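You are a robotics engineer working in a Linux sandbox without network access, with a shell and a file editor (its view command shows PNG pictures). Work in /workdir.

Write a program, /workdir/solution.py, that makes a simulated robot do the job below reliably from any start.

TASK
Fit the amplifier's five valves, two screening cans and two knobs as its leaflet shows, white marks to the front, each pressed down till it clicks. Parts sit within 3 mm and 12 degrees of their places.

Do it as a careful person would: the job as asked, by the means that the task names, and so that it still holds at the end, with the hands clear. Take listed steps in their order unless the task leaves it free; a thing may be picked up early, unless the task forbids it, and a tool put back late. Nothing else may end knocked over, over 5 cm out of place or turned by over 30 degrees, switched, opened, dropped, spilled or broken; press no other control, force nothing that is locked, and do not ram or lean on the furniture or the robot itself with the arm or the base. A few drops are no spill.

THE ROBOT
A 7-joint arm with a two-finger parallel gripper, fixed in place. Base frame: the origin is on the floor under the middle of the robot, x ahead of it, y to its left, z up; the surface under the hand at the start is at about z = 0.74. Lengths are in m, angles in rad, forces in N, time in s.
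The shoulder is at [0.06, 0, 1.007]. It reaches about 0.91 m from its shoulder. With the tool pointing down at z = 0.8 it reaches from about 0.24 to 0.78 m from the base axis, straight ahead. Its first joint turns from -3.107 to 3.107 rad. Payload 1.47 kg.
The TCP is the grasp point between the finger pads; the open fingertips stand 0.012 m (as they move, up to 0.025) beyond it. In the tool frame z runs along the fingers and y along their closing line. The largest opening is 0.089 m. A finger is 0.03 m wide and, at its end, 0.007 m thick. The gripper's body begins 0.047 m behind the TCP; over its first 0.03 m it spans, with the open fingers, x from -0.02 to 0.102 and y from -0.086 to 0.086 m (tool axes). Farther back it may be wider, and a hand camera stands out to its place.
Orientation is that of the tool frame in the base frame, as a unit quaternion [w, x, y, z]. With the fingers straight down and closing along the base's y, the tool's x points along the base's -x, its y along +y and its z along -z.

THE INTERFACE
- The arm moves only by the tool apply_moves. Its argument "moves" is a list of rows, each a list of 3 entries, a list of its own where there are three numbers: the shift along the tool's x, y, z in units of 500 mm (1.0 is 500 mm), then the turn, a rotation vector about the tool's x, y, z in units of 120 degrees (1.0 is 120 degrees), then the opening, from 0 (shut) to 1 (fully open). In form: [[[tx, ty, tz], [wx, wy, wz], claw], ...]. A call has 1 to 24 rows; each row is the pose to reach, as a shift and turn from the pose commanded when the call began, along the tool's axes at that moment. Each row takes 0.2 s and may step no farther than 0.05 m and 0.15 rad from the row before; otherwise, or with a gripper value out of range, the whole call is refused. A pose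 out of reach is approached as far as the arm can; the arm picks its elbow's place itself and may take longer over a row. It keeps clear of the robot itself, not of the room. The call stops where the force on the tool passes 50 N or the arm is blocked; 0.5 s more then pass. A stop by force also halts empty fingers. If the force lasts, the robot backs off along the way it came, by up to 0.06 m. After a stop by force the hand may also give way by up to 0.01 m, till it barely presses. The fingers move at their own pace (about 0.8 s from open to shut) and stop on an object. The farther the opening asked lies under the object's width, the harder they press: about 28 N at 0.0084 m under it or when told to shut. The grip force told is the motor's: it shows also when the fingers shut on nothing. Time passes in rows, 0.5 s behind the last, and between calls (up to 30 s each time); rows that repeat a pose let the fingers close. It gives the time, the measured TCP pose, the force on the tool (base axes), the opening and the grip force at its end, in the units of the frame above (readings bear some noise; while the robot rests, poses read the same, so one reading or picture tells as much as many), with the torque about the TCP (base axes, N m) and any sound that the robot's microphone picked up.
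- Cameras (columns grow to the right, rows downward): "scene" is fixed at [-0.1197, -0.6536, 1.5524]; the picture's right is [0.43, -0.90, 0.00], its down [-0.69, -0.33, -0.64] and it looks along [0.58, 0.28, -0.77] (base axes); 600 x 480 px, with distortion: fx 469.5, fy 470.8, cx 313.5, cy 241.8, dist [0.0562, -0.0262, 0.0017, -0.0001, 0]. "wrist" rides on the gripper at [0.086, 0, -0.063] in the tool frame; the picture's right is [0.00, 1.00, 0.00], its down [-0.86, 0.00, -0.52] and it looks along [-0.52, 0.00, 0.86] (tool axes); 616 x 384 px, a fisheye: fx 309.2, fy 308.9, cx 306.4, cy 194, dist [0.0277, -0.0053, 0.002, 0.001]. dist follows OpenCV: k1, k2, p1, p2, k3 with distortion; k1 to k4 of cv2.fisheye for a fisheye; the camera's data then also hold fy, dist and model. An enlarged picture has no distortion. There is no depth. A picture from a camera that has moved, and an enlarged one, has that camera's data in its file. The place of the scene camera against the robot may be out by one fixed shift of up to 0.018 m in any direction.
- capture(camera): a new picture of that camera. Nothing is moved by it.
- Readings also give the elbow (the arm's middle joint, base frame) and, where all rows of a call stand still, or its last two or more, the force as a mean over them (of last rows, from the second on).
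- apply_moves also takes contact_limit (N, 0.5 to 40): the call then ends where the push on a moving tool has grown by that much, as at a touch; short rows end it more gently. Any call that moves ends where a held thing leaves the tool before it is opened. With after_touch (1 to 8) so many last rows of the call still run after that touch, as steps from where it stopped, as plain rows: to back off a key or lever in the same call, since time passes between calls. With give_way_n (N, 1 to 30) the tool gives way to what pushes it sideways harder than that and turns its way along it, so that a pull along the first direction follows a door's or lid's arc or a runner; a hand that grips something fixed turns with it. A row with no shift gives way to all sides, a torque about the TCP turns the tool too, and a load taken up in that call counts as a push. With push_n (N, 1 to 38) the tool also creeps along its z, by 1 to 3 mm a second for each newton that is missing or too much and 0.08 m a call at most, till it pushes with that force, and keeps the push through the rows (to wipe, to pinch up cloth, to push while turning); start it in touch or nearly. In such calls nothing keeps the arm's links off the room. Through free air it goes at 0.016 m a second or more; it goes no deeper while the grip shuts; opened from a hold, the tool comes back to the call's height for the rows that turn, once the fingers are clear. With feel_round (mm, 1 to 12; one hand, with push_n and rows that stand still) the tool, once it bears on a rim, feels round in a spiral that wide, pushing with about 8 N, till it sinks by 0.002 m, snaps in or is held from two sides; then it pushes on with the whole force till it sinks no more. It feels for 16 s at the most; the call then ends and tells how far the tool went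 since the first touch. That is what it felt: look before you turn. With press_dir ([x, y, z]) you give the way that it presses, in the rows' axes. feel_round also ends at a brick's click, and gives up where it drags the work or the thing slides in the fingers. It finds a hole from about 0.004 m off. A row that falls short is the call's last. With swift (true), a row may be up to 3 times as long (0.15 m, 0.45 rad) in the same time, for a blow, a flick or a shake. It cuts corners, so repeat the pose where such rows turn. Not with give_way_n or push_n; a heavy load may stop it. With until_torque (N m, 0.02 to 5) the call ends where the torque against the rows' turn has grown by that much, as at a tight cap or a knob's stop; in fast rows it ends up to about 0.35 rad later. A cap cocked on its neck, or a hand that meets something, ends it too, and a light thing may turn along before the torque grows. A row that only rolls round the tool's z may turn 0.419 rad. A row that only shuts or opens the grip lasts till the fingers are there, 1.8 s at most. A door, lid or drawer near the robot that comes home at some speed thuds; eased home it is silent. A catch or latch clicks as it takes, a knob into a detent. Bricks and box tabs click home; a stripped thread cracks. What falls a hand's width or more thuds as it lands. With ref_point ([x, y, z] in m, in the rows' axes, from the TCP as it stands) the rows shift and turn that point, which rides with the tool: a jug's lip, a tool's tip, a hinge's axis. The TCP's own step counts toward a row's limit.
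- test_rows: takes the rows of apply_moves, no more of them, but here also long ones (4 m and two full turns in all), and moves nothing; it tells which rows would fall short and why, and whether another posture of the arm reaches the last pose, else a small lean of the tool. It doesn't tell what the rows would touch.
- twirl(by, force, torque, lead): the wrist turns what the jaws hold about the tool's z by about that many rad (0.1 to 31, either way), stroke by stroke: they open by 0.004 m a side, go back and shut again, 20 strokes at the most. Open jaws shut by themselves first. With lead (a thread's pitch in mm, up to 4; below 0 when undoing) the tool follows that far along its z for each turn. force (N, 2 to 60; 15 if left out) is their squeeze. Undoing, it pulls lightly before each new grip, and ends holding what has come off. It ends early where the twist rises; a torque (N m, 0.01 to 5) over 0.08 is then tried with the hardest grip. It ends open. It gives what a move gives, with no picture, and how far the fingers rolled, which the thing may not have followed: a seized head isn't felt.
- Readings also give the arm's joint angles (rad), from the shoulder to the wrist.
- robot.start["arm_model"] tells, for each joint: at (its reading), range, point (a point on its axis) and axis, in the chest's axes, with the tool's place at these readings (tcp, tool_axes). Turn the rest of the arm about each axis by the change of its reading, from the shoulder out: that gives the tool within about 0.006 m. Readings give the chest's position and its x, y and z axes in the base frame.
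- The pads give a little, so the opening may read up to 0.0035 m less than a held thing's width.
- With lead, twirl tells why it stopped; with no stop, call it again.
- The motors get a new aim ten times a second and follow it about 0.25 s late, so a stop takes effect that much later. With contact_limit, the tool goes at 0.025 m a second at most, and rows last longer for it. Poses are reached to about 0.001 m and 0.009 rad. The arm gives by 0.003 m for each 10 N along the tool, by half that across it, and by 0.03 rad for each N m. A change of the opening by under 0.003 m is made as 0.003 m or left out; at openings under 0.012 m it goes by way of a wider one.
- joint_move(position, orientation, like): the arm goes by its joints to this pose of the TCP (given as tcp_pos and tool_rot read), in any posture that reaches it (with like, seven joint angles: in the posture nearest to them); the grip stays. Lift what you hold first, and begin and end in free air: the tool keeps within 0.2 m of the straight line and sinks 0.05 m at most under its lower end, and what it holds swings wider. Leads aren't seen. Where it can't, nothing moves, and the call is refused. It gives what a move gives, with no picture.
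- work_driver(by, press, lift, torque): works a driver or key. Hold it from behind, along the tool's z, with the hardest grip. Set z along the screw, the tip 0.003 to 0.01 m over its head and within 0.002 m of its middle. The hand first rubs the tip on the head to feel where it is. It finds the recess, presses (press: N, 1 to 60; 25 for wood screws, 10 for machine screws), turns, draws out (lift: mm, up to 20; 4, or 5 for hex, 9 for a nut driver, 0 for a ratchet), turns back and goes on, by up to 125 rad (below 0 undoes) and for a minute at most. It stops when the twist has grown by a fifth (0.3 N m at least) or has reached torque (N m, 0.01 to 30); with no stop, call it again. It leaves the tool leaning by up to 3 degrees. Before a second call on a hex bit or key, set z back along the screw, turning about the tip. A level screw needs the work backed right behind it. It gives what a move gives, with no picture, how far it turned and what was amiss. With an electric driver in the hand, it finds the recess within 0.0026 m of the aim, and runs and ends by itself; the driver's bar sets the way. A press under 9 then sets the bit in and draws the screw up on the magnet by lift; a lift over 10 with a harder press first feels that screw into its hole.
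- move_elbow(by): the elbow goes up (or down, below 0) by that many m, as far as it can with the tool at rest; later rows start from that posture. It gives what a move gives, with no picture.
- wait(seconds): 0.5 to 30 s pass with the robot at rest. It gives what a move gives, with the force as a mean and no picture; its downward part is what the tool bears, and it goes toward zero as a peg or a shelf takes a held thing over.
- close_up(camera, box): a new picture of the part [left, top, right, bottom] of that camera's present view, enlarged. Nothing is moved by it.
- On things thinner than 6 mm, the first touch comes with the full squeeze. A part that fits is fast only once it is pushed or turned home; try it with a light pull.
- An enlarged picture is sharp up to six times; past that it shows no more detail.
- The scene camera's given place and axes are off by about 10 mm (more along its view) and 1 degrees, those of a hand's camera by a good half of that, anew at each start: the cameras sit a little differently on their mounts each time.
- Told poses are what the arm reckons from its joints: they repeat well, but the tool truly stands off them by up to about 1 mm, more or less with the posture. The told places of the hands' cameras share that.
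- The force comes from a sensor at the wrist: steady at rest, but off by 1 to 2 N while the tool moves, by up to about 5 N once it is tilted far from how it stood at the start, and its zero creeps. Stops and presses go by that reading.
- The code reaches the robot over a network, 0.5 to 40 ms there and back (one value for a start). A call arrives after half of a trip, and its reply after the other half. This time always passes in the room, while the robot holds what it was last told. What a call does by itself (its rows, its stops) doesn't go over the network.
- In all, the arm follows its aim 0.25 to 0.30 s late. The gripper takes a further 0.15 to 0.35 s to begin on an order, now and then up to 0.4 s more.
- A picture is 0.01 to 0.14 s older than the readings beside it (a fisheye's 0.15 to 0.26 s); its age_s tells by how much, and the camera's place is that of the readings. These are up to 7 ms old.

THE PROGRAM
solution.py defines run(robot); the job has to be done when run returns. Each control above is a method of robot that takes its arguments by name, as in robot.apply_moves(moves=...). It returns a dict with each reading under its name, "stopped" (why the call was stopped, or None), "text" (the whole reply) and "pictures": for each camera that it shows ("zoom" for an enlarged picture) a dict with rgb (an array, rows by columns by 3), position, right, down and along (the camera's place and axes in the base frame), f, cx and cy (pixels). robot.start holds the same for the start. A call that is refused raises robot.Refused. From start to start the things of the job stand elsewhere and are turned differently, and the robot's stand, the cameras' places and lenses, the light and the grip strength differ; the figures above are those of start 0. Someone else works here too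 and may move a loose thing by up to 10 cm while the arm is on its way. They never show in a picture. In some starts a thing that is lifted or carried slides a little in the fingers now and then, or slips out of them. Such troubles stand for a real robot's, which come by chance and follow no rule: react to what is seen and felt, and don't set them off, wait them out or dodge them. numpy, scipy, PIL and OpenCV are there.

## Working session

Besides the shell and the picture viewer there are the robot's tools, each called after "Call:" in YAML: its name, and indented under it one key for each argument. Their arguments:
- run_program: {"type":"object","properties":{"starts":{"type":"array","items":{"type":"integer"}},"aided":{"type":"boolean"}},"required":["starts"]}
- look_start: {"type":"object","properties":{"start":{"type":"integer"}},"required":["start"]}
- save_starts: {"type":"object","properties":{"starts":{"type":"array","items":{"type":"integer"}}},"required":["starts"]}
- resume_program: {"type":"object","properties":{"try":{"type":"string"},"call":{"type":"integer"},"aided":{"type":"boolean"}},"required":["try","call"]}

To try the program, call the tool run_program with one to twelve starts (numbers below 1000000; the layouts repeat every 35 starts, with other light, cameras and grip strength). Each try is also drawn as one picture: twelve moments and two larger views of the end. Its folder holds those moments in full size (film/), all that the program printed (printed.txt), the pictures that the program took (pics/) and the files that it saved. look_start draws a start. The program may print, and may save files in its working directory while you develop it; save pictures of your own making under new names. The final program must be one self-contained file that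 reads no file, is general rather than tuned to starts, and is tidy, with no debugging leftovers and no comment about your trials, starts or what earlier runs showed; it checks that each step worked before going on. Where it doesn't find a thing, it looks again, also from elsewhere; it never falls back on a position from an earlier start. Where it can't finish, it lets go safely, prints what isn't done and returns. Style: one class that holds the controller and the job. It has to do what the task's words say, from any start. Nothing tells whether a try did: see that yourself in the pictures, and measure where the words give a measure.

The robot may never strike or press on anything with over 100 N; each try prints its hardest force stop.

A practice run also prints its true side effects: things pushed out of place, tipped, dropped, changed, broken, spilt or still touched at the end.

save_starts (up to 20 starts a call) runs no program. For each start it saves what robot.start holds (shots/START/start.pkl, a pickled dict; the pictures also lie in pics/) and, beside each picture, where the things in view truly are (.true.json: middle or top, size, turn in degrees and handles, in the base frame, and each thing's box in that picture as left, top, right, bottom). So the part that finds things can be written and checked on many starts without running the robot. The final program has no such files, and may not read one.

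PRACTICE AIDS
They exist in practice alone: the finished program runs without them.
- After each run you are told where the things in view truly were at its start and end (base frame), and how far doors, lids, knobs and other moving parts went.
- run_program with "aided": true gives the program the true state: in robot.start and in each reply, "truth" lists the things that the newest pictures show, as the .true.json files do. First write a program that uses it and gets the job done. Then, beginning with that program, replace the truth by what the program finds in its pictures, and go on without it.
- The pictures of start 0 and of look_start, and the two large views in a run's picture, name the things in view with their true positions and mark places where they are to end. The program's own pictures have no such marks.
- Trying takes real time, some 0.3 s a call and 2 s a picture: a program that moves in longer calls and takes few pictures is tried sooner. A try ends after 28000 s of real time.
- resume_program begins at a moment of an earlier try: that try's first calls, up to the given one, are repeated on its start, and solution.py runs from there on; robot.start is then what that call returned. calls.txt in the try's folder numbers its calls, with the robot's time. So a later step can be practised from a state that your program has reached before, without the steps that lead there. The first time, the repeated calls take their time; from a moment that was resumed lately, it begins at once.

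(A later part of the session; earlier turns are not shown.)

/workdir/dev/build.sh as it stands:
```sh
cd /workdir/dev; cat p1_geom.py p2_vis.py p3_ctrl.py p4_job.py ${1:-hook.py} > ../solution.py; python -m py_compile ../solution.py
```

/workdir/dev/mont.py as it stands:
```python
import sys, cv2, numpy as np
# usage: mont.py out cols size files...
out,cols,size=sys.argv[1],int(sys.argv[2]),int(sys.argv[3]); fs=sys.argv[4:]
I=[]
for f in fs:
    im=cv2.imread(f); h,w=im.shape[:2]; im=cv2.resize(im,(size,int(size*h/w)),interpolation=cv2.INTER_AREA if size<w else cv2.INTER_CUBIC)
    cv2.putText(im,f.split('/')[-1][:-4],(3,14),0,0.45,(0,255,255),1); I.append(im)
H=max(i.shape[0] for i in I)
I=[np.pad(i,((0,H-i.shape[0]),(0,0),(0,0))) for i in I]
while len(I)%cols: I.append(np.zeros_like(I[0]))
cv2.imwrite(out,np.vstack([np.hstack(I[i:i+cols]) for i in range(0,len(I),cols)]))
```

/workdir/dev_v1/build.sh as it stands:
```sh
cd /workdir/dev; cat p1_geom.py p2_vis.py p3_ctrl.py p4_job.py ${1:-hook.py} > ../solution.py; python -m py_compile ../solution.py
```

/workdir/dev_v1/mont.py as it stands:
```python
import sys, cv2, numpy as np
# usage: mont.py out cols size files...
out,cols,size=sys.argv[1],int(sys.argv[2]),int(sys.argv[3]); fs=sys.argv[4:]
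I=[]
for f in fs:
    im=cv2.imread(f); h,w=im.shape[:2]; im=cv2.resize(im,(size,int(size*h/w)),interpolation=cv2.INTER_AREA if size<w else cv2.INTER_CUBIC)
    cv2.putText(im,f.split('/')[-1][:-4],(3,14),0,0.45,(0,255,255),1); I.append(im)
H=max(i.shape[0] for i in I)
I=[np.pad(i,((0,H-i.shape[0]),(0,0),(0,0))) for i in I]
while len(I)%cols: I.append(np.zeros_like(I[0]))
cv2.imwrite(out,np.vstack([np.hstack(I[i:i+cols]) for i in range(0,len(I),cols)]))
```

```bash
cd /workdir && cat dev/p4_job.py
```

```text
    # ------------------------------------------------------------ finding the parts

    def scan(self, centre, turns=(35, -35)):
        """Pictures of the table round a point, from these sides of the way to the robot."""
        views = []
        for turn in turns:
            headings = heading(self.shoulder - centre) + np.array([turn, 0.6 * turn, 1.4 * turn, 0, 2 * turn]) * DEG
            for pose in self.viewpoints(centre, 0.33, headings, (0, 10, 20, 30), free_sight=False)[:1]:
                self.travel(pose)
                views.append(self.look(centre, 0.23))
        return views

    def has_room(self, kind, middles):
        """Whether a part's middle could be at these points; a can has room for a fitted valve."""
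        inside = [part for part in self.parts if kind is CAN and part.kind is RED and part.seat]
        return self.clearance(middles, inside) > 5 * MM

    def in_sight(self, points, views):
        """Whether points lie within reach and clear of the chassis and the leaflet, and are not hidden by these."""
        distance = np.linalg.norm((points - self.shoulder)[..., :2], axis=-1)
        seen = (distance > 0.2) & (distance < 0.87) & (self.fixed_clearance(points) > 0.012)
        for view, share in product(views, np.linspace(0.07, 0.5, 7)):
            seen &= self.fixed_clearance(points + share * (view.pose[:3, 3] - points)) > 0
        return seen

    def sightings(self, kind, tilt, spots, views, fallen=False, where=True):
        """The parts that the views may show resting at a tilt on one of the spots of a grid."""
        poses = stances(kind, tilt)
        free = where & self.in_sight(spots + 0.03 * UP, views)
        free &= self.has_room(kind, spots + carry(poses[0], kind.height / 2 * UP))
        if not views or not free.any():
            return []
        allowed = np.zeros((len(poses), *free.shape), bool)
        allowed[:, free] = [has_tint(kind, pose, spots[free], views) for pose in poses]
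        sector = 6 if kind is KNOB else len(poses)  # a toppled knob looks much alike when it is turned
        fits = [fit_unknown(kind, pose, views, 4 * MM, fallen) for k in range(0, len(poses), sector)
                for pose in likely_frames(kind, poses[k:k + sector], spots, allowed[k:], views, 2 if fallen else 4)]
        parts = [Record(kind=kind, pose=pose, score=score, fallen=fallen, seat=None) for pose, score in fits]
        return [part for part in parts if self.has_room(kind, middle_of(part))]

    def laid_out(self, kind, centre, views):
        """Sightings of parts as they are laid out: valves in their racks, the others on the table."""
        spots = grid(0.25, 3 * MM) + [*centre[:2], self.table + (RACK_TOP - TABLE if kind.spigot else 0)]
        return [part for tilt in ((0, 90) if kind is CAN else (0,)) for part in self.sightings(kind, tilt, spots, views)]

    def fallen(self, kind, centre, views, reach=0.25, step=4 * MM):
        """Sightings of parts in any attitude, also on or against a rack or the chassis."""
        spots = grid(reach, step) + [*centre[:2], self.table]
        for rack in self.racks:
            spots[box_distance(carry(inverse(rack), spots), *RACK_BOX) < 0, 2] = rack[2, 3]
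        spots[box_distance(carry(inverse(self.chassis), spots), *CHASSIS_BOX) < 0, 2] = self.chassis[2, 3] + PLATE
        uneven = cv2.dilate(np.uint8(spots[..., 2] > self.table), np.ones((19, 19))) > 0
        steady, propped = ((0, 102, 180), ()) if kind is KNOB else ((0, 90), (22, 65, 115))
        return [part for tilt, rise in product(steady + propped, MM * np.array([0, 8, 16, 24]))
                for part in self.sightings(kind, tilt, spots + rise * UP, views, fallen=True,
                                           where=uneven | (tilt in steady and rise == 0))]

    def is_missing(self, kind):
        return sum(part.kind is kind for part in self.parts) < sum(seat.kind is kind for seat in self.seats)

    def take_up(self, sightings, sure, doubts):
        """Lists the missing parts among the sightings; up to `doubts` that are not `sure` get a near look first."""
        for part in sorted(sightings, key=lambda part: -part.score):
            if part.score < 0.3 or not self.is_missing(part.kind) or not self.has_room(part.kind, middle_of(part)):
                continue
            self.parts.append(part)
            if part.score < sure and not (doubts and self.inspect(part)):
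                doubts = max(doubts - 1, 0)
                self.forget(part)
            elif part.kind.spigot and not part.fallen:
                self.racks.append(frame(part.pose[:3, 3], self.chassis[:3, :3]))

    def forget(self, part):
        self.parts = [other for other in self.parts if other is not part]

    def survey(self):
        """Finds all parts, looking first on both sides of the chassis."""
        sightings = []
        for side in (1, -1):
            centre = carry(self.chassis, [0.04, 0.29 * side, TABLE + 0.02])
            views = self.scan(centre)
            sightings += [part for kind in KINDS for part in self.laid_out(kind, centre, views)]
        self.take_up(sightings, sure=0.55, doubts=4)
        for kind in KINDS:
            self.search(kind)

    def seek(self, kind, near, turns=(35, -35)):
        """Looks round a point for a missing part."""
        centre = np.array([*near[:2], self.table + 0.02])
        views = self.scan(centre, turns)
        self.take_up(self.laid_out(kind, centre, views), sure=1, doubts=1)
        if self.is_missing(kind):
            self.take_up(self.fallen(kind, centre, views), sure=1, doubts=2)

    def search(self, kind):
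        """Looks over the table, from changing sides, for as long as a part of this kind is missing."""
        places = [(0.04, 0.29), (0.04, -0.29), (0.12, 0), (0.24, 0.3), (0.24, -0.3), (0, 0.5), (0, -0.5)]
        for turns, place in product([(55, -15), (15, -55)], places):
            if self.is_missing(kind):
                self.seek(kind, carry(self.chassis, [*place, 0]), turns)
        if self.is_missing(kind):
            raise Impasse(f"a {kind.name} is nowhere to be seen")

    def lose(self, part):
        """Drops a part that is not where it was from the list, and looks for it round there."""
        self.forget(part)
        self.seek(part.kind, middle_of(part))
        raise Setback(f"the {part.kind.name} was not where it had been")

    def recognise(self, part, views):
        """Fits a part to near views, trying all attitudes round there if need be; False if they do not show it."""
        kind, middle = part.kind, middle_of(part)
        part.pose, part.score = fit_unknown(kind, part.pose, views, 6 * MM, part.fallen)
        if part.score < 0.57:
            self.forget(part)
            best = max(self.fallen(kind, middle, views, 0.036, 3 * MM), key=lambda other: other.score, default=part)
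            if best.score > part.score + 0.05:
                vars(part).update(vars(best))
            self.parts.append(part)
        self.debug('refit', kind, part.score, part.pose, views[-1], kind, part.pose)
        return part.score > 0.47

    def inspect(self, part):
        """Measures a part from near, a lying one from its ends, and finds its white mark; False if it is not there."""
        kind, middle, views = part.kind, middle_of(part), []
        if abs(part.pose[2, 2]) > 0.9:
            first, turns, leans = heading(self.shoulder - middle), (35, -35, 105, -105, 150), (10, 20, 0, 32)
        else:
            first, turns, leans = heading(part.pose[:3, 2]), (0, 180, 60, 240, -60, 120), (20, 32, 10)
        for turn in turns:
            headings = first + (turn + np.array([0, 15, -15, 30, -30, 45])) * DEG
            poses = [pose for pose in self.viewpoints(middle, 0.2, headings, leans, ignore=[part])
                     if all(np.linalg.norm(carry(pose, CAMERA_PLACE) - view.pose[:3, 3]) > 0.04 for view in views)]
            if poses:
                self.travel(poses[0])
                views.append(self.look(middle, 0.065))
            if not poses or len(views) < 2:
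                continue
            if not self.recognise(part, views):
                return False
            mark = find_mark(kind, part.pose, views) if kind.marks and is_upright(part.pose) else 0
            part.pose = part.pose @ spun(mark or 0)
            if mark is not None:
                return True
        if len(views) < 2:
            return False
        seen_from = np.array([heading(view.pose[:3, 3] - middle) for view in views])
        unseen = max(np.arange(0, 360, 5) * DEG, key=lambda angle: abs(wrap(angle - seen_from)).min())
        part.pose = part.pose @ spun(unseen - heading(part.pose[:3, 0]))
        return True

    # ------------------------------------------------------------ planning

    def grasps(self, part):
        """Tool frames in the part's frame, the likeliest first; a part that is not upright has its x downward."""
        kind = part.kind
        if not is_upright(part.pose):
            tilt = np.arccos(np.clip(part.pose[2, 2], -1, 1)) / DEG
            heights = kind.height * np.array([0.1] if kind is KNOB else [0.7, 0.5, 0.3])
            choices = [(abs(roll) + abs(lean + 45) / 2 + 40 * k, height, roll - 90 - 90 * side, side * (tilt + lean))
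                       for roll, lean, side in product((0, 15, -15, 30, -30), range(-55, 56, 10), (1, -1))
                       for k, height in enumerate(heights)]
            least_depth = (5 if kind is KNOB else 8) * MM
        elif kind is KNOB:
            spins = [end + side * spin for end in (0, 180) for side in (1, -1) for spin in (0, 8, 15, 21, 27, 45, 90)]
            choices = [(abs(lean) + 60 * np.sin(spin * DEG) ** 2, kind.grip, spin, lean)
                       for spin, lean in product(spins, LEANS)]
            least_depth = 21 * MM
        else:
            choices = [(abs(lean) + abs(spin) / 20, kind.grip, spin, lean)
                       for spin, lean in product(range(-180, 180, 15), LEANS)]
            least_depth = 8 * MM
        hand, floor, found = hand_points(kind.width), max(lowest_point(kind, part.pose), self.table), []
        for _, height, spin, lean in sorted(choices):
            grasp = frame(height * UP) @ hand_frame(spin * DEG, lean * DEG)
            if not is_upright(part.pose):  # a leaning finger reaches deepest with its lower corner
                grasp = grasp @ frame([np.clip(15 * (part.pose @ grasp)[2, 0], -6, 6) * MM, 0, 0])
            tool = part.pose @ grasp
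            back = max(floor + 4.2 * MM - carry(tool, hand)[:, 2].min(), 0) / max(-tool[2, 2], 0.1)
            if fingertip(kind.width) - back > least_depth:
                found.append(grasp @ frame(-back * UP))
        return np.array(found).reshape(-1, 4, 4)

    def reaches(self, tools, lift):
        """Whether the arm reaches tool frames, and can draw back from them and rise over them."""
        if not len(tools):
            return np.zeros(0, bool)
        return np.all([self.postures(poses)[1]
                       for poses in (tools, frame(lift * UP) @ tools, tools @ frame(-APPROACH * UP))], 0)

    def hand_gap(self, tool, part):
        """How far the hand stays from other things when it takes or frees a part; 0 if it meets the table."""
        hand = np.vstack([hand_points(part.kind.width), hand_points(part.kind.width + OPEN_MARGIN)])
        points = carry(tool, hand)
        if points[:, 2].min() < self.table + 2 * MM:
            return 0
        return self.clearance(np.vstack([points, points[::2] - APPROACH * tool[:3, 2]]), [part]).min()

    def plan(self, part, goal_lists, offsets=((0, 0),), facing=180):
        """The first way to move a part that the arm can serve without touching anything else, or None.

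        It gives the grasp, the goal and the shift by which the fingers will roll the part clear of a neighbour.
        offsets: how many mm off centre the fingers may come down, along their width and along their closing line
        facing: within how many degrees of the front the camera has to be at the goal
        """
        grasps = self.grasps(part)
        holds = [(grasp @ frame([along * MM, 0, 0]), across * MM * part.pose[:3, 1])
                 for grasp, (along, across) in product(grasps[self.reaches(part.pose @ grasps, 0.05)], offsets)]
        room = cache(lambda k: self.hand_gap(shifted(part.pose @ holds[k][0], holds[k][1]), part))
        fall = KNOB_FALL * UP * will_roll(part)
        for goals, gap, (k, (grasp, aside)) in product(map(np.array, goal_lists), (10 * MM, 3 * MM), enumerate(holds)):
            tools = goals.reshape(-1, 4, 4) @ grasp
            handy = abs(wrap(heading(tools[:, :3, 0].T) - heading(self.chassis[:3, 0]))) <= facing * DEG
            handy &= tools[:, 2, 2] < -0.15
            if handy.any() and room(k) > gap:
                for goal in goals[handy][self.reaches(tools[handy], part.kind.hover)]:
                    if self.hand_gap(shifted(goal @ grasp, fall), part) > gap:
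                        return grasp, goal, aside
        return None

    def plan_fitting(self, part, seat):
        """A grasp that takes a part straight to its seat, with the camera before it where it sees the marks."""
        turns = [0] if seat.kind.marks else np.arange(0, 360, 15) * DEG
        goals = [self.chassis @ frame(seat.place, (0, 0, turn)) for turn in turns]
        return self.plan(part, [goals], facing=30 if part.kind is KNOB else 48) if is_upright(part.pose) else None

    def free_spots(self, part, in_rack):
        """Points where a part can be set down: empty rack holes, or places on the table before the chassis."""
        if in_rack:
            spots, room = [rack[:3, 3] for rack in self.racks], 0.04
        else:
            places = [(x, y, TABLE) for x in (0.18, 0.22) for y in np.linspace(-0.2, 0.2, 9)]
            spots, room = carry(self.chassis, places), 0.1
        others = [middle_of(other) for other in self.parts if other is not part or not in_rack]
        spots = [spot for spot in spots if all(np.linalg.norm((spot - other)[:2]) > room for other in others)]
        return sorted(spots, key=lambda spot: abs(np.linalg.norm((spot - self.shoulder)[:2]) - 0.42))[:4]

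    def relay_goals(self, part, tilt):
        """Lists of frames in which a part may be set down at a tilt on its way, the handiest list first."""
        kind, front = part.kind, self.chassis[:3, 0]
        spots = self.free_spots(part, in_rack=kind.spigot and not tilt)
        goals = [shifted(resting(kind, tilt, heading(front) + turn), spot)
                 for spot, turn in product(spots, np.arange(0, 360, 15) * DEG)]
        if is_upright(part.pose) and kind.marks:
            yield from ([goal for goal in goals if goal[:3, 0] @ front > np.cos(off * DEG)] for off in (25, 70))
        if goals and 60 < tilt < 120:
            raising = frame(0.7 * kind.height * UP) @ hand_frame(np.pi, (tilt - 40) * DEG)
            handy = np.array(goals)[self.reaches(goals @ raising, 0.1)]
            yield from ([goal for goal in handy if goal[:3, 2] @ front > least] for least in (0.6, -0.1))
        yield goals

    def plan_relay(self, part):
        """A way to set down elsewhere a part that cannot be fitted as it is."""
        kind, pose, leeways = part.kind, part.pose, [[(0, 0)]]
        if kind is KNOB:
            leeways += [[(6, 0), (-6, 0)]] + [[(0, 5), (0, -5)]] * will_roll(part)
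        elif abs(pose[2, 2]) < 0.5:
            leeways += [[(0, 10), (0, -10)], [(0, 19), (0, -19)]]
        if is_upright(pose):
            tilts, spins = [0], [0]
        elif pose[2, 2] > -0.98:
            tilts, spins = kind.tilts, [heading(-pose[2, :3])]
        else:
            tilts, spins = [tilt for tilt in kind.tilts if tilt >= 90], np.arange(0, 360, 45) * DEG
        for offsets, tilt, spin in product(leeways, tilts, spins):
            part.pose = pose @ spun(spin)
            if plan := self.plan(part, self.relay_goals(part, tilt), offsets):
                return plan
        raise Setback(f"the {kind.name} cannot be reached")

    # ------------------------------------------------------------ handling

    def pick(self, part, grasp, aside):
        """Takes a part, following it with the camera till the fingers hold it."""
        kind = part.kind
        self.opening = kind.width + OPEN_MARGIN
        self.travel(shifted(part.pose, aside) @ grasp @ frame(-APPROACH * UP))
        view = self.look(middle_of(part), 0.065)
        pose, share = fit_resting(kind, part.pose, [view], 4 * MM)
        self.debug('refit', kind, share, inverse(part.pose) @ pose, view, kind, pose)
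        if share < 0.35:
            self.lose(part)
        part.pose = shifted(pose, aside)
        self.settle(part.pose @ grasp @ frame(-APPROACH * UP), [0, 0, 0])
        if self.feel(part.pose @ grasp):
            self.let_go()
            self.lose(part)
        self.settle(part.pose @ grasp, [0, 0, 0])
        self.set_opening(0)
        if not kind.width - 7 * MM < self.width < 2 * kind.radius + 4 * MM:
            self.let_go(kind)
            self.lose(part)
        self.held, part.in_hand = part, inverse(self.tool) @ part.pose
        self.measure_held(just_taken=True)

    def look_at_held(self):
        return self.look(carry(self.tool @ self.held.in_hand, [0, 0, 0.1 * self.held.kind.height]), 0.055)

    def measure_held(self, just_taken=False):
        """Measures how the part sits in the fingers, and returns the picture."""
        self.check_hold()
        part, view = self.held, self.look_at_held()
        kind, pose = part.kind, self.tool @ part.in_hand
        closing = self.tool[:3, 1]
        sideways = unit(np.cross(closing, UP))

        def fit(guess, aside, across, down, pivot):
            shifts = MM * np.array([aside * sideways, across * closing, down * UP])
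            turns = DEG * np.array([pivot * closing, 0.5 * np.cross(closing, pose[:3, 2])])
            return fit_outline(kind, guess, [view], np.block([[shifts, 0 * shifts], [0 * turns, turns]]))

        if just_taken:
            fitted, share = max((fit(shifted(pose, k * 3 * MM * sideways), 2, 2, 0.3, 1) for k in (0, 1, -1)),
                                key=lambda found: found[1])
        else:
            fitted, share = fit(pose, 0.3, 1, 0.3, 0.3)
            if share < part.clarity - 0.08:
                poses = [self.tool @ frame(turn=(0, pivot * DEG, 0)) @ part.in_hand for pivot in range(-24, 25, 3)]
                spots = grid(22 * MM, MM) @ [sideways, UP, closing] - 8 * MM * UP
                guesses = likely_frames(kind, poses, spots, [abs(spots @ sideways) < 14 * MM] * len(poses), [view], 5)
                slid = max((fit(guess, 2, 1, 2, 2) for guess in [pose, *guesses]), key=lambda found: found[1])
                if slid[1] > max(share + 0.05, 0.7):
                    fitted, share = slid
        part.clarity = share if just_taken else max(share, part.clarity - 0.05)
        if share > 0.3:
            mark = find_mark(kind, fitted, [view]) if kind.marks and is_upright(part.pose) else None
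            part.in_hand = inverse(self.tool) @ fitted @ spun(mark or 0)
        self.debug('held', just_taken, share, inverse(pose) @ self.tool @ part.in_hand, pose, view, kind, fitted)
        return view

    def locate(self, view, goal, landmark):
        """Corrects a goal frame by what the picture shows of its socket, shaft or rack hole."""
        if landmark == "pins":
            pixels = pin_holes(view, goal, 4 * MM)
            if pixels is None:
                return goal
            fit = least_squares(lambda x: (project(view, carry(goal, PIN_RING) + [*x, 0]) - pixels).ravel(), [0, 0], x_scale=MM)
            return shifted(goal, [*fit.x, 0])
        if landmark == "tick":
            shift = find_tick(view, goal)
            return goal if shift is None else shifted(goal, shift)
        doubt = 8 * MM if landmark is RACK_HOLE else 2 * MM
        view = masked(view, carry(self.tool, self.held_points()))
        spots = grid(1.5 * doubt, doubt / 4) + goal[:3, 3]
        guess = [*likely_frames(landmark, [frame(turn=goal[:3, :3])], spots, [np.ones(spots.shape[:2], bool)], [view], 1), goal][0]
        fitted, share = fit_outline(landmark, guess, [view], np.diag([doubt, doubt, 0.2 * MM, 0, 0, 0])[:3])
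        self.debug('landmark', '', share, inverse(goal) @ fitted, view, landmark, fitted)
        return fitted if share > 0.3 else goal

    def lower(self, goal, landmark, entry):
        """Brings the held part over a goal and feels it down to there; returns the goal as measured."""
        part = self.held
        kind = part.kind

        def over(aim, height):
            return shifted(aim, height * UP) @ inverse(part.in_hand)

        def settle_over(aim, height):
            self.settle(over(aim, height), carry(part.in_hand, -kind.spigot * UP))

        def height_left():
            self.check_hold()
            return (self.tool @ part.in_hand)[2, 3] - goal[2, 3]

        self.travel(over(goal, kind.hover))
        for turn, reach in ((0, 4), (0, 6), (6, 6), (-6, 8)):
            for _ in range(3):
                goal = self.locate(self.measure_held(), goal, landmark)
                change = np.linalg.norm((over(goal, kind.hover) - self.tool)[:3, 3])
                self.debug('goal', landmark, change, goal)
                if change < 4 * MM:
                    break
                settle_over(goal, kind.hover)
            aim = goal @ spun(turn * DEG)
            if kind.hover > entry + 0.03:
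                settle_over(aim, kind.hover)
                self.feel(over(aim, entry + 8 * MM))
            if height_left() < entry + 0.03:
                settle_over(aim, entry + 5 * MM)
                self.feel(over(aim, -6 * MM))
            self.debug('hop', (0, 0, turn), height_left(), inverse(aim) @ self.tool @ part.in_hand)
            if 4 * MM < height_left() < entry + 6 * MM:
                self.send(np.zeros((3, 3)), push_n=8, feel_round=reach, press_dir=(-self.tool[2, :3]).tolist())
                self.ease_off()
                self.debug('hop', (9, 9, 9), height_left(), inverse(aim) @ self.tool @ part.in_hand)
            if height_left() < entry / 2 + 4 * MM:
                self.measure_held()
                off = inverse(goal) @ self.tool @ part.in_hand
                self.debug('off', off)
                square = off[2, 2] > np.cos(8 * DEG) and (landmark != "tick" or off[0, 0] > np.cos(7 * DEG))
                if height_left() < 5 * MM and np.linalg.norm(off[:3, 3]) < 8 * MM and square:
                    return goal
            self.move(shifted(self.tool, (kind.hover - height_left()) * UP))
        raise Setback(f"the {kind.name} did not go down into its place")

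    def nudge(self, shift):
        """Shifts the commanded pose, in the base axes."""
        return self.send([shift @ self.tool[:3, :3]])

    def press(self, most):
        """Presses straight down in small steps till it clicks or slides, and eases off; returns the force reached."""
        start = self.tool[2, 3]
        for _ in range(16):
            load = self.force - self.free_force
            if self.clicked or load[2] > most or start - self.tool[2, 3] > 5 * MM:
                break
            if not self.nudge(np.r_[np.clip(0.25 * load[:2], -1, 1), -2.5] * MM):
                break
            self.debug('press', 0, self.tool[2, 3], self.force)
        reached = self.force[2] - self.free_force[2]
        self.ease_off()
        self.debug('eased', self.tool[2, 3], self.force)
        return reached

    def ease_off(self):
        """Takes back the push, stopping short of a pull."""
        for _ in range(6):
            load = self.force - self.free_force
            if load[2] < 3:
                break
            self.nudge(load * [0.2, 0.2, 0.36] * MM)

    def let_go(self, kind=None):
        """Opens the fingers and draws the hand back."""
        if self.held:
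            kind, self.held.pose = self.held.kind, self.tool @ self.held.in_hand
        self.held = None
        if kind:
            self.set_opening(kind.width + OPEN_MARGIN)
        self.move(self.tool @ frame(-APPROACH * UP))

    def put_down(self, goal):
        """Stands the held valve in a rack hole, or lowers the held part to the table; finds it anew if it has to roll."""
        part, rolls = self.held, will_roll(self.held)
        if part.kind.spigot and is_upright(goal):
            goal = self.lower(goal, RACK_HOLE, part.kind.spigot)
        else:
            self.travel(shifted(goal, 0.03 * UP) @ inverse(part.in_hand))
            self.measure_held()
            tool = goal @ inverse(part.in_hand)
            spare = carry(tool, hand_points(self.width))[:, 2].min() - self.table - 2 * MM
            self.settle(shifted(tool, 0.018 * UP), [0, 0, 0])
            self.feel(shifted(tool, -min(spare, 0.02) * UP))
            self.ease_off()
            self.check_hold()
        self.let_go()
        part.pose, part.fallen = shifted(goal, (part.pose - goal)[:3, 3] * [1, 1, 0]), goal[2, 2] < 0.99
        if rolls:
            self.forget(part)
            self.seek(part.kind, goal[:3, 3])

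    def press_from_above(self, part):
        """Presses on a part's top with the shut fingers; True if it clicks, or bears a hard push at its full depth."""
        top = carry(part.pose, part.kind.height * UP)
        hand, front = hand_points(0), heading(self.chassis[:3, 0])
        for lean, spin in product((0, 8, 16, 24), (25, -25, 50, -50, 75, -75)):
            pose = frame(top) @ hand_frame(front + spin * DEG, lean * DEG) @ frame(-fingertip(0) * UP)
            if (self.postures([pose, shifted(pose, 0.03 * UP)])[1].all()
                    and self.clearance(carry(pose, hand), [part]).min() > 3 * MM):
                break
        else:
            return False
        self.withdraw()
        self.set_opening(0)
        self.travel(shifted(pose, 0.012 * UP))
        self.settle(shifted(pose, 0.012 * UP), [0, 0, 0])
        firm = self.feel(shifted(pose, -0.008 * UP)) and self.press(40) > 37
        deep = abs(self.tool[2, 3] - pose[2, 3]) < 2 * MM
        self.move(shifted(pose, 0.03 * UP))
        return self.clicked or (firm and deep)

    # ------------------------------------------------------------ the job

    def fetch(self, seat):
        """Picks up a part for a seat, standing it up or turning it first if need be; returns its goal."""
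        near = carry(self.chassis, seat.place)
        for _ in range(6):
            self.search(seat.kind)
            part = min((part for part in self.parts if part.kind is seat.kind and not part.seat),
                       key=lambda part: np.linalg.norm(middle_of(part) - near))
            if not self.inspect(part):
                self.lose(part)
            plan = self.plan_fitting(part, seat)
            grasp, goal, aside = plan or self.plan_relay(part)
            self.debug('plan', bool(plan), grasp, goal, aside / MM)
            self.pick(part, grasp, aside)
            if plan:
                return goal
            self.put_down(goal)
            near = goal[:3, 3]
        raise Impasse(f"the {seat.kind.name} could not be set up for fitting")

    def fit(self, seat):
        """Fits a part to a seat and presses it down till it clicks."""
        if not seat.part:
            goal = self.fetch(seat)
            self.clicked = False
            goal = self.lower(goal, seat.landmark, seat.kind.entry)
            seat.part, self.held.seat = self.held, seat
            self.press(26)
            self.let_go()
            seat.part.pose = goal
        if not self.clicked and not self.press_from_above(seat.part):
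            seat.part.seat, seat.part = None, None
            raise Setback(f"the {seat.kind.name} did not click")

    def recover(self):
        """Gets the hand empty after a setback, and looks for a part that has slipped out of it."""
        part = self.held
        if part and self.width > 0.5 * part.kind.width:
            try:
                self.put_down(part.pose)
                return
            except Setback:
                self.let_go()
        if part:
            self.held = None
            self.forget(part)
            self.set_opening(MAX_OPENING)
            self.seek(part.kind, self.tool[:3, 3])

    def attempt(self, step, *arguments, times=8):
        """Takes a step up anew after each setback; whether it worked in the end."""
        for _ in range(times):
            try:
                self.recover()
                step(*arguments)
                return True
            except (Setback, self.robot.Refused) as trouble:
                print(f"Setback: {trouble}.")
                if isinstance(trouble, Impasse):
                    break
        return False

    def prepare(self):
        self.parts, self.racks = [], []
        self.find_chassis()
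        self.calibrate()
        self.survey()

    def withdraw(self):
        self.move(self.raised(self.tool, 0.2)[0])

    def run(self):
        waiting = list(self.seats)
        if self.attempt(self.prepare, times=3):
            while waiting and self.attempt(self.fit, waiting[0]):
                waiting.pop(0)
        self.attempt(self.withdraw, times=3)
        print("Not fitted: " + ", ".join(seat.kind.name for seat in waiting) if waiting else "All parts are fitted.")
```

```bash
cd /workdir && cat dev/hook.py dev/drop_tail.py dev/dropbuild.sh dev/lg.py dev/t15.py; ls runs | tail -20
```

```text
import time, pickle
np.set_printoptions(suppress=True,precision=2,linewidth=200)
def fmt(a):
    if isinstance(a,np.ndarray) and a.shape==(4,4): return f'[{(a[:3,3]*1e3).round(1)} {(rotation_vector(a)/DEG).round(1)}]'
    if isinstance(a,Record): return getattr(a,'name','shape')
    if isinstance(a,(float,np.floating)): return f'{a:.4f}'
    return str(a)
class Dev(AmplifierFitter):
    n=0; calls=0; cap=1400
    def log(self,*a):
        with open('log.txt','a') as f: print(f'{self.reply["clock"]:.0f}s c{self.calls}',*[fmt(x) for x in a],file=f)
    def note(self,reply):
        super().note(reply); self.calls+=1
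        if self.calls>self.cap or time.process_time()>self.cap*0.7: raise SystemExit('dev cap')
        if reply.get('heard') or (reply['stopped'] and 'as much as was asked' not in reply['stopped'] and 'it sank' not in reply['stopped']): self.log('REPLY',reply.get('heard'),reply['stopped'],self.tool,self.width,self.force)
    def picture(self,camera,box):
        self.calls+=1
        return super().picture(camera,box)
    def debug(self,*a):
        if a[0] in('held','landmark','refit'):
            view,kind,pose=a[-3:]; a=a[:-3]; self.n+=1
            if a[0]=='held':
                pickle.dump(dict(rgb=cv2.imencode('.png',view.rgb.astype(np.uint8))[1],view={k:getattr(view,k) for k in ('f','centre','pose','tool','width')},kind=kind.name,prior=a[-1],fitted=pose,resting=a[1]),open(f'd{self.n:03d}.pkl','wb')); a=a[:-1]
            im=np.ascontiguousarray(255*(view.rgb/255)**0.7*(0.6+0.4*open_field(view)[...,None]),np.float32)
            px,n,s=outline_pixels(kind,pose[None,:3,3],pose[None,:3,2],view,72)
            for p in px[0][s[0]]: cv2.circle(im,(int(p[0]*16),int(p[1]*16)),20,(0,255,0),-1,cv2.LINE_AA,4)
            cv2.imwrite(f'd{self.n:03d}_{a[0]}.jpg',im[...,::-1].astype(np.uint8)); a+=(f'd{self.n}',self.width)
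        if a[0]=='goal': a=a[:3]+(inverse(self.chassis)@a[3],)
        if a[0]=='press': self.pr=getattr(self,'pr','')+f' {a[2]*1e3:.1f}:{a[3][2]:.0f}/{np.hypot(*a[3][:2]):.0f}'; return
        if a[0]=='eased': a=a+(self.pr,); self.pr=''
        self.log(*a)
    def take_up(self,sightings,sure,doubts):
        n=len(self.parts); super().take_up(sightings,sure,doubts)
        for p in self.parts[n:]: self.log('part',p.kind,(carry(inverse(self.chassis),middle_of(p))*1e3).round(),'tilt',round(np.arccos(np.clip(p.pose[2,2],-1,1))/DEG),p.score,p.fallen)
    def scan(self,centre,turns=(35,-35)):
        views=super().scan(centre,turns); self.n+=1
        pickle.dump(dict(views=[dict({k:getattr(v,k) for k in ('f','centre','pose','tool','width')},rgb=cv2.imencode('.png',v.rgb.astype(np.uint8))[1]) for v in views],centre=centre,chassis=self.chassis,table=self.table,racks=self.racks,parts=[(p.kind.name,p.pose,bool(p.seat)) for p in self.parts]),open(f's{self.n:03d}.pkl','wb'))
        self.log('scan',f's{self.n}',len(views),time.process_time())
        return views
    def survey(self):
        self.log('chassis',self.chassis,'cam',self.camera_error)
        super().survey()
    def fit(self,seat):
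        self.log('=== FIT',seat.kind,seat.place*1e3)
        try: return super().fit(seat)
        except Setback as e: self.log('SETBACK',e); raise
def run(robot):
    Dev(robot).run()

class Drop(Dev):
    todrop=0; cap=2200
    def truth(self,kind):
        r=self.robot.capture(camera='scene')
        return [str((carry(inverse(self.chassis),t['centre'])*1e3).round())+' T'+str(t['tilt']) for t in r.get('truth',[]) if kind.name.split()[0] in t['name']]
    def pick(self,part,grasp,aside):
        super().pick(part,grasp,aside)
        if not self.todrop: return
        self.todrop-=1; rng=self.rng
        up=self.raised(self.tool,0.15)[0]
        up=shifted(up,[*rng.normal(0,0.012,2),-rng.uniform(0,0.03)])@frame(turn=rng.normal(0,TILT,3)*[1,1,0])
        self.move(up)
        self.set_opening(self.width+0.006)
        self.set_opening(0); self.note(self.robot.wait(seconds=1))
        self.log('NOTE dropped',*self.truth(part.kind))
    def put_down(self,goal):
        kind=self.held.kind; rolls=not is_upright(self.held.pose)
        super().put_down(goal)
        if rolls and kind is not CAN: self.log('NOTE put T%d'%(np.arccos(np.clip(goal[2,2],-1,1))/DEG),*self.truth(kind))
    def run(self):
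        self.prepare()
        self.rng=np.random.default_rng(int(abs(self.chassis[1,3])*1e6)+SEED)
        for k,seat in enumerate(self.seats):
            if PROB[k]<0: continue
            self.todrop=int(self.rng.random()<PROB[k]); self.seat=seat
            if not self.attempt(self.fit,seat,times=6):
                print('FAILED',k,seat.kind.name); self.log('NOTE FAILED',*self.truth(seat.kind))
                if STOP: break
        self.attempt(self.withdraw)
def run(robot):
    Drop(robot).run()
# usage: dropbuild.sh "PROB=[...]; TILT=..; SEED=..; STOP=.."
cd /workdir; cat dev/hook.py dev/drop_tail.py > dev/hook_drop.py; echo "$1" >> dev/hook_drop.py; sh dev/build.sh hook_drop.py
import sys,re,glob
# compact per-part summary of run logs
for d in sys.argv[1:]:
    out=[]; cur=None
    for l in open(d+'/log.txt'):
        w=l.split()
        if '=== FIT' in l: cur=[w[4][:3]+'@'+w[1]+':']; out.append(cur)
        elif cur is None: continue
        elif w[2]=='plan': cur.append('P' if w[3]=='True' else 'R')
        elif w[2]=='hop': cur.append('h%.1f'%(1e3*float(re.search(r'\) (\S+)',l).group(1))))
        elif w[2]=='held':
            v=[float(x) for x in re.findall(r'-?\d+\.\d*',l.split('[[')[1].split(']]')[0])]
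            big=max(map(abs,v[:3]))>1.6 or max(map(abs,v[3:]))>3 or float(w[4])<0.65
            if big: cur.append(f"{'G' if w[3]=='True' else 'S'}({float(w[4]):.2f} {' '.join('%.0f'%x for x in v)} {w[-2]})")
        elif w[2]=='REPLY': cur.append(w[3] if w[3]!='None' else 'STOP['+' '.join(w[4:14])+']')
        elif w[2]=='eased': cur.append('F'+w[-1].split(':')[-1])
        elif w[2]=='SETBACK': cur.append('!!'+' '.join(w[3:])+'!!')
        elif w[2]=='NOTE': cur.append('<'+' '.join(w[3:])+'>')
    print(d.split('/')[-1],' | '.join(' '.join(c) for c in out))
import sys; sys.path.insert(0,'/workdir/dev')
from near import *
s=pickle.load(open('shots/0/start.pkl','rb'))
A=AmplifierFitter(Record(start=s)); A.debug=lambda *a:None
def scan(f):
    d=pickle.load(open(f,'rb')); A.chassis,A.table,A.racks=d['chassis'],d['table'],d['racks']
    A.parts=[Record(kind=K[n],pose=p,seat=s) for n,p,s in d['parts']]
    return d['centre'],[Record(**{**v,'rgb':cv2.imdecode(v['rgb'],1).astype(np.float32)}) for v in d['views']]
if __name__=='__main__':
  rows=[]
  for d in sys.argv[1:]:
    truth=[]
    for l in open(d+'/log.txt'):
        if '=== FIT' in l: break
        m=re.search(r' part (.*?) \[(.*?)\]',l)
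        if m: truth.append((m.group(1),np.array([float(x) for x in m.group(2).split()])*MM))
    for f in ('s001','s002'):
        c,v=scan(f'{d}/{f}.pkl')
        for kind in KINDS:
            for p in A.laid_out(kind,c,v):
                m=carry(inverse(A.chassis),middle_of(p)); near=[(n,np.linalg.norm((m-t)[:2])) for n,t in truth]
                ok=any(n==kind.name and x<0.005 for n,x in near); other=any(x<0.035 for n,x in near)
                rows.append((kind.name,ok,other,p.share,agreement(kind,p.pose,v)))
  for k in K:
    for name,sel in (('true',lambda r:r[1]),('on other',lambda r:not r[1] and r[2]),('false',lambda r:not r[1] and not r[2])):
        a=np.array([r[3:] for r in rows if r[0]==k and sel(r)])
        if len(a): print('%-14s %-9s n=%3d share'%(k,name,len(a)),np.percentile(a[:,0],[0,10,50,90,100]),'agree',np.percentile(a[:,1],[0,10,50,90,100]),'mean',np.percentile(a.mean(1),[0,10,50,90,100]))
028_start23
028_start24
029_start20
029_start25
029_start27
029_start29
029_start31
029_start33
030_start20
030_start27
030_start29
030_start32
030_start33
030_start34
031_start25
031_start27
031_start29
031_start31
031_start33
031_start34
```

```bash
cd /workdir && sh dev/build.sh && tail -5 solution.py
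```

```text
        self.log('=== FIT',seat.kind,seat.place*1e3)
        try: return super().fit(seat)
        except Setback as e: self.log('SETBACK',e); raise
def run(robot):
    Dev(robot).run()
```

Call:
run_program:
  starts: [60,62,64,66,67,68,69]

```text
start 60: the program ran to its end; ended at 917 s after 592 calls; force stops 0; side effects: none; picture: runs/032_start60/film.png
truly, at the start (base frame, m): brown based valve middle [0.595, 0.158, 0.798], turned -77.0 degrees; black based valve middle [0.521, 0.167, 0.796], turned -47.0 degrees; black based valve middle [0.65, -0.306, 0.796], turned -145.0 degrees; red valve middle [0.575, -0.3, 0.784], turned -60.0 degrees; red valve middle [0.446, 0.175, 0.784], turned -132.0 degrees; screening can middle [0.677, 0.285, 0.78], turned -89.0 degrees; screening can middle [0.631, -0.4, 0.76], turned -146.0 degrees; pointer knob middle [0.54, 0.276, 0.749], turned -179.0 degrees; pointer knob middle [0.451, -0.342, 0.749], turned -43.0 degrees; amplifier chassis middle [0.6, -0.07, 0.792], turned -90.0 degrees; short valve rack middle [0.612, -0.303, 0.751], turned -95.0 degrees; long valve rack middle [0.521, 0.167, 0.751], turned -97.0 degrees
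truly, at the end (base frame, m): brown based valve middle [0.656, -0.07, 0.838], turned -90.0 degrees; black based valve middle [0.588, -0.03, 0.836], turned -90.0 degrees; black based valve middle [0.588, -0.11, 0.836], turned -90.0 degrees; red valve middle [0.588, -0.19, 0.824], turned -90.0 degrees; red valve middle [0.588, 0.05, 0.824], turned -90.0 degrees; screening can middle [0.588, 0.05, 0.826], turned 126.0 degrees; screening can middle [0.588, -0.19, 0.826], turned -71.0 degrees; pointer knob middle [0.531, 0.01, 0.799], turned -90.0 degrees; pointer knob middle [0.531, -0.15, 0.799], turned -90.0 degrees; amplifier chassis middle [0.6, -0.07, 0.792], turned -90.0 degrees; short valve rack middle [0.612, -0.303, 0.751], turned -95.0 degrees; amplifier leaflet middle [0.851, 0.011, 0.873], turned -90.0 degrees; long valve rack middle [0.521, 0.167, 0.751], turned -97.0 degrees
Setback: the screening can was not where it had been.
All parts are fitted.

start 62: the program ran to its end; ended at 766 s after 515 calls; force stops 0; side effects: none; picture: runs/032_start62/film.png
truly, at the start (base frame, m): brown based valve middle [0.666, 0.156, 0.798], turned -70.0 degrees; black based valve middle [0.591, 0.156, 0.796], turned -40.0 degrees; black based valve middle [0.609, -0.295, 0.796], turned -141.0 degrees; red valve middle [0.534, -0.294, 0.784], turned -56.0 degrees; red valve middle [0.516, 0.156, 0.784], turned -125.0 degrees; screening can middle [0.625, 0.273, 0.76], turned -41.0 degrees; screening can middle [0.568, -0.387, 0.78], turned -77.0 degrees; pointer knob middle [0.366, 0.198, 0.749], turned -169.0 degrees; pointer knob middle [0.39, -0.309, 0.749], turned -52.0 degrees; short valve rack middle [0.571, -0.295, 0.751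], turned -91.0 degrees
truly, at the end (base frame, m): brown based valve middle [0.656, -0.07, 0.838], turned -90.0 degrees; black based valve middle [0.588, -0.03, 0.836], turned -90.0 degrees; black based valve middle [0.588, -0.11, 0.836], turned -89.0 degrees; red valve middle [0.588, -0.19, 0.824], turned -90.0 degrees; red valve middle [0.588, 0.05, 0.824], turned -90.0 degrees; screening can middle [0.588, 0.05, 0.826], turned 29.0 degrees; screening can middle [0.588, -0.19, 0.826], turned 133.0 degrees; pointer knob middle [0.531, 0.01, 0.799], turned -91.0 degrees; pointer knob middle [0.531, -0.15, 0.799], turned -90.0 degrees; amplifier chassis middle [0.6, -0.07, 0.792], turned -90.0 degrees; short valve rack middle [0.571, -0.295, 0.751], turned -91.0 degrees; amplifier leaflet middle [0.866, -0.085, 0.873], turned -92.0 degrees; long valve rack middle [0.591, 0.156, 0.751], turned -90.0 degrees
All parts are fitted.

start 64: the program ran to its end; ended at 807 s after 532 calls; force stops 0; side effects: none; picture: runs/032_start64/film.png
truly, at the start (base frame, m): brown based valve middle [0.612, 0.207, 0.798], turned -72.0 degrees; black based valve middle [0.537, 0.21, 0.796], turned -42.0 degrees; black based valve middle [0.547, -0.27, 0.796], turned -140.0 degrees; red valve middle [0.472, -0.27, 0.784], turned -55.0 degrees; red valve middle [0.462, 0.213, 0.784], turned -127.0 degrees; screening can middle [0.599, 0.328, 0.76], turned 165.0 degrees; screening can middle [0.601, -0.384, 0.78], turned -111.0 degrees; pointer knob middle [0.322, 0.192, 0.749], turned -123.0 degrees; pointer knob middle [0.533, -0.39, 0.749], turned -16.0 degrees; long valve rack middle [0.537, 0.21, 0.751], turned -92.0 degrees
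truly, at the end (base frame, m): brown based valve middle [0.606, -0.02, 0.838], turned -90.0 degrees; black based valve middle [0.538, 0.02, 0.836], turned -90.0 degrees; black based valve middle [0.538, -0.06, 0.836], turned -89.0 degrees; red valve middle [0.538, -0.14, 0.824], turned -90.0 degrees; screening can middle [0.538, 0.1, 0.826], turned 9.0 degrees; screening can middle [0.538, -0.14, 0.826], turned 101.0 degrees; pointer knob middle [0.481, 0.06, 0.799], turned -90.0 degrees; pointer knob middle [0.481, -0.1, 0.799], turned -87.0 degrees; amplifier chassis middle [0.55, -0.02, 0.792], turned -90.0 degrees; short valve rack middle [0.51, -0.27, 0.751], turned -90.0 degrees; amplifier leaflet middle [0.815, -0.126, 0.873], turned -84.0 degrees; long valve rack middle [0.537, 0.21, 0.751], turned -92.0 degrees
All parts are fitted.

start 66: the program ran to its end; ended at 776 s after 500 calls; force stops 0; side effects: none; picture: runs/032_start66/film.png
truly, at the start (base frame, m): brown based valve middle [0.714, 0.213, 0.798], turned -67.0 degrees; black based valve middle [0.639, 0.208, 0.796], turned -37.0 degrees; black based valve middle [0.771, -0.248, 0.796], turned -131.0 degrees; red valve middle [0.697, -0.261, 0.784], turned -46.0 degrees; red valve middle [0.564, 0.204, 0.784], turned -122.0 degrees; screening can middle [0.628, 0.3, 0.78], turned -101.0 degrees; screening can middle [0.63, -0.388, 0.78], turned -71.0 degrees; pointer knob middle [0.473, 0.317, 0.749], turned 177.0 degrees; pointer knob middle [0.533, -0.256, 0.749], turned -9.0 degrees
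truly, at the end (base frame, m): brown based valve middle [0.706, -0.02, 0.838], turned -90.0 degrees; black based valve middle [0.638, 0.02, 0.836], turned -90.0 degrees; black based valve middle [0.638, -0.06, 0.836], turned -85.0 degrees; red valve middle [0.638, -0.14, 0.824], turned -90.0 degrees; red valve middle [0.638, 0.1, 0.824], turned -90.0 degrees; screening can middle [0.638, 0.1, 0.826], turned 109.0 degrees; screening can middle [0.638, -0.14, 0.826], turned 138.0 degrees; pointer knob middle [0.581, 0.06, 0.799], turned -87.0 degrees; pointer knob middle [0.581, -0.1, 0.799], turned -93.0 degrees; amplifier chassis middle [0.65, -0.02, 0.792], turned -90.0 degrees; short valve rack middle [0.734, -0.255, 0.751], turned -81.0 degrees; long valve rack middle [0.639, 0.208, 0.751], turned -87.0 degrees; amplifier leaflet middle [0.915, 0.085, 0.873], turned -94.0 degrees
Setback: the screening can was not where it had been.
All parts are fitted.

start 67: the program ran to its end; ended at 891 s after 581 calls; force stops 0; side effects: none; picture: runs/032_start67/film.png
truly, at the start (base frame, m): brown based valve middle [0.545, 0.159, 0.798], turned -71.0 degrees; black based valve middle [0.47, 0.16, 0.796], turned -41.0 degrees; black based valve middle [0.572, -0.305, 0.796], turned -139.0 degrees; red valve middle [0.497, -0.306, 0.784], turned -54.0 degrees; red valve middle [0.395, 0.161, 0.784], turned -126.0 degrees; screening can middle [0.644, 0.181, 0.76], turned 110.0 degrees; screening can middle [0.581, -0.42, 0.78], turned -68.0 degrees; pointer knob middle [0.506, 0.258, 0.749], turned -111.0 degrees; pointer knob middle [0.433, -0.413, 0.749], turned -61.0 degrees; short valve rack middle [0.534, -0.306, 0.751], turned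 -89.0 degrees; amplifier chassis middle [0.55, -0.07, 0.792], turned -90.0 degrees
truly, at the end (base frame, m): brown based valve middle [0.606, -0.07, 0.838], turned -90.0 degrees; black based valve middle [0.538, -0.03, 0.836], turned -90.0 degrees; black based valve middle [0.538, -0.11, 0.836], turned -90.0 degrees; red valve middle [0.538, -0.19, 0.824], turned -89.0 degrees; red valve middle [0.538, 0.05, 0.824], turned -90.0 degrees; screening can middle [0.538, 0.05, 0.826], turned -67.0 degrees; screening can middle [0.538, -0.19, 0.826], turned 133.0 degrees; pointer knob middle [0.481, 0.01, 0.799], turned -91.0 degrees; pointer knob middle [0.481, -0.15, 0.799], turned -90.0 degrees; amplifier chassis middle [0.55, -0.07, 0.792], turned -90.0 degrees; short valve rack middle [0.534, -0.306, 0.751], turned -89.0 degrees; amplifier leaflet middle [0.808, -0.109, 0.873], turned -94.0 degrees; long valve rack middle [0.47, 0.16, 0.751], turned -91.0 degrees
Setback: the knob was not where it had been.
All parts are fitted.

start 68: the program ran to its end; ended at 685 s after 470 calls; force stops 0; side effects: none; picture: runs/032_start68/film.png
truly, at the start (base frame, m): brown based valve middle [0.664, 0.21, 0.798], turned -74.0 degrees; black based valve middle [0.589, 0.215, 0.796], turned -44.0 degrees; black based valve middle [0.601, -0.267, 0.796], turned -143.0 degrees; red valve middle [0.526, -0.263, 0.784], turned -58.0 degrees; red valve middle [0.514, 0.221, 0.784], turned -129.0 degrees; screening can middle [0.627, 0.341, 0.78], turned -80.0 degrees; screening can middle [0.584, -0.368, 0.78], turned -103.0 degrees; pointer knob middle [0.506, 0.338, 0.749], turned -122.0 degrees; pointer knob middle [0.372, -0.32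, 0.749], turned -68.0 degrees; amplifier chassis middle [0.6, -0.02, 0.792], turned -90.0 degrees; long valve rack middle [0.589, 0.215, 0.751], turned -94.0 degrees
truly, at the end (base frame, m): brown based valve middle [0.656, -0.02, 0.838], turned -90.0 degrees; black based valve middle [0.588, 0.02, 0.836], turned -89.0 degrees; black based valve middle [0.588, -0.06, 0.836], turned -90.0 degrees; red valve middle [0.588, 0.1, 0.824], turned -90.0 degrees; screening can middle [0.588, 0.1, 0.826], turned 130.0 degrees; screening can middle [0.588, -0.14, 0.826], turned 106.0 degrees; pointer knob middle [0.531, 0.06, 0.799], turned -88.0 degrees; pointer knob middle [0.531, -0.1, 0.799], turned -91.0 degrees; amplifier chassis middle [0.6, -0.02, 0.792], turned -90.0 degrees; short valve rack middle [0.564, -0.265, 0.751], turned -93.0 degrees; amplifier leaflet middle [0.847, -0.056, 0.873], turned -98.0 degrees; long valve rack middle [0.589, 0.215, 0.751], turned -94.0 degrees
All parts are fitted.

start 69: the program ran to its end; ended at 767 s after 494 calls; force stops 0; side effects: none; picture: runs/032_start69/film.png
truly, at the start (base frame, m): brown based valve middle [0.714, 0.223, 0.798], turned -66.0 degrees; black based valve middle [0.639, 0.217, 0.796], turned -36.0 degrees; black based valve middle [0.6, -0.261, 0.796], turned -148.0 degrees; red valve middle [0.525, -0.251, 0.784], turned -63.0 degrees; red valve middle [0.564, 0.212, 0.784], turned -121.0 degrees; screening can middle [0.612, 0.327, 0.78], turned -70.0 degrees; screening can middle [0.64, -0.387, 0.78], turned -79.0 degrees; pointer knob middle [0.414, 0.302, 0.749], turned -86.0 degrees; pointer knob middle [0.469, -0.351, 0.749], turned -43.0 degrees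; long valve rack middle [0.639, 0.217, 0.751], turned -86.0 degrees; amplifier chassis middle [0.6, -0.02, 0.792], turned -90.0 degrees
truly, at the end (base frame, m): brown based valve middle [0.656, -0.02, 0.838], turned -90.0 degrees; black based valve middle [0.588, 0.02, 0.836], turned -90.0 degrees; black based valve middle [0.588, -0.06, 0.836], turned -90.0 degrees; red valve middle [0.588, -0.14, 0.824], turned -90.0 degrees; screening can middle [0.588, 0.1, 0.826], turned 139.0 degrees; screening can middle [0.588, -0.14, 0.826], turned 131.0 degrees; pointer knob middle [0.531, 0.06, 0.799], turned -88.0 degrees; pointer knob middle [0.531, -0.1, 0.799], turned -91.0 degrees; amplifier chassis middle [0.6, -0.02, 0.792], turned -90.0 degrees; short valve rack middle [0.563, -0.256, 0.751], turned -98.0 degrees; long valve rack middle [0.639, 0.217, 0.751], turned -86.0 degrees; amplifier leaflet middle [0.908, 0.088, 0.873], turned -92.0 degrees
Setback: the screening can was not where it had been.
All parts are fitted.
```

```bash
cd /workdir && python dev/lg.py runs/032* | sed 's/|/\n /g' | grep -E 'start|!!|STOP|S\(|G\(|pop'; python dev/mont.py view/a.png 3 600 runs/031_start29/d021_refit.jpg runs/031_start33/d042_refit.jpg runs/031_start34/d023_refit.jpg
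```

```text
032_start60 bro@c35: P h0.9 snap F25/8 
  bla@c81: P S(0.82 4 -0 -11 1 -8 -2 d11) h-1.3 snap F18/1 
  bla@c133: P S(0.97 -0 -0 -2 0 -0 -1 d17) h-0.7 snap F20/2 
  scr@c271: P S(0.95 -0 -2 0 -0 -0 0 d32) h1.6 snap F14/3 
  scr@c317: R R P !!the screening can was not where it had been!! 
  scr@c406: R S(0.93 -2 -1 0 0 8 0 d50) P S(0.95 1 -1 -19 -0 -0 0 d54) h1.4 snap F17/4 
  kno@c497: P S(0.96 0 -1 -4 0 0 -3 d62) h1.1 snap F22/4 
032_start62 bro@c35: P G(0.80 -2 0 0 0 -0 0 d5) h0.5 snap F24/4 
  bla@c120: P G(0.81 2 2 0 1 -2 -5 d15) S(0.92 1 0 -0 0 -0 3 d16) h0.6 snap F23/3 
  scr@c256: R P h16.2 h3.5 S(0.91 -3 -1 -1 -0 1 -0 d37) snap F15/3 
  scr@c346: P h15.7 h1.3 S(0.93 -2 -0 2 -1 3 -0 d43) snap F17/6 
032_start64 bro@c35: P h1.1 snap F24/6 
  scr@c246: R R S(0.39 0 -0 0 -0 -0 0 d35) P h1.7 snap F15/6 
032_start66 bro@c35: P S(0.86 0 0 0 -0 -0 -4 d6) h1.2 snap F23/5 
  bla@c124: P h11.8 h0.5 S(0.87 0 -0 0 -0 -0 4 d17) snap F23/4 
  scr@c311: P !!the screening can was not where it had been!! 
032_start67 bro@c41: P h0.6 snap F23/3 
  bla@c86: P S(0.77 -12 -3 -7 -6 21 -0 d12) S(0.95 11 2 13 6 -19 -2 d13) h3.0 snap F26/5 
  scr@c271: R S(0.83 4 -0 1 1 -4 -0 d34) R S(0.29 -0 -0 0 -0 0 -0 d38) P S(0.98 0 -2 -0 -0 0 0 d42) h1.1 snap F19/2 
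  kno@c449: P !!the knob was not where it had been!! 
032_start68 bro@c35: P S(0.90 0 0 -0 0 0 4 d6) h1.5 snap F21/5 
  red@c173: P S(0.95 2 -2 -1 0 1 -1 d21) h1.4 snap F24/5 
  scr@c264: P S(0.97 2 -0 -0 -0 -0 -0 d32) h1.2 snap F15/4 
  scr@c308: P S(0.95 2 -0 0 0 0 0 d38) h16.2 h0.8 snap F20/6 
032_start69 bro@c35: P h0.1 snap F25/5 
  scr@c260: P !!the screening can was not where it had been!! 
  scr@c338: P S(0.95 -1 -2 1 -0 0 0 d41) h2.0 snap F15/4 
```

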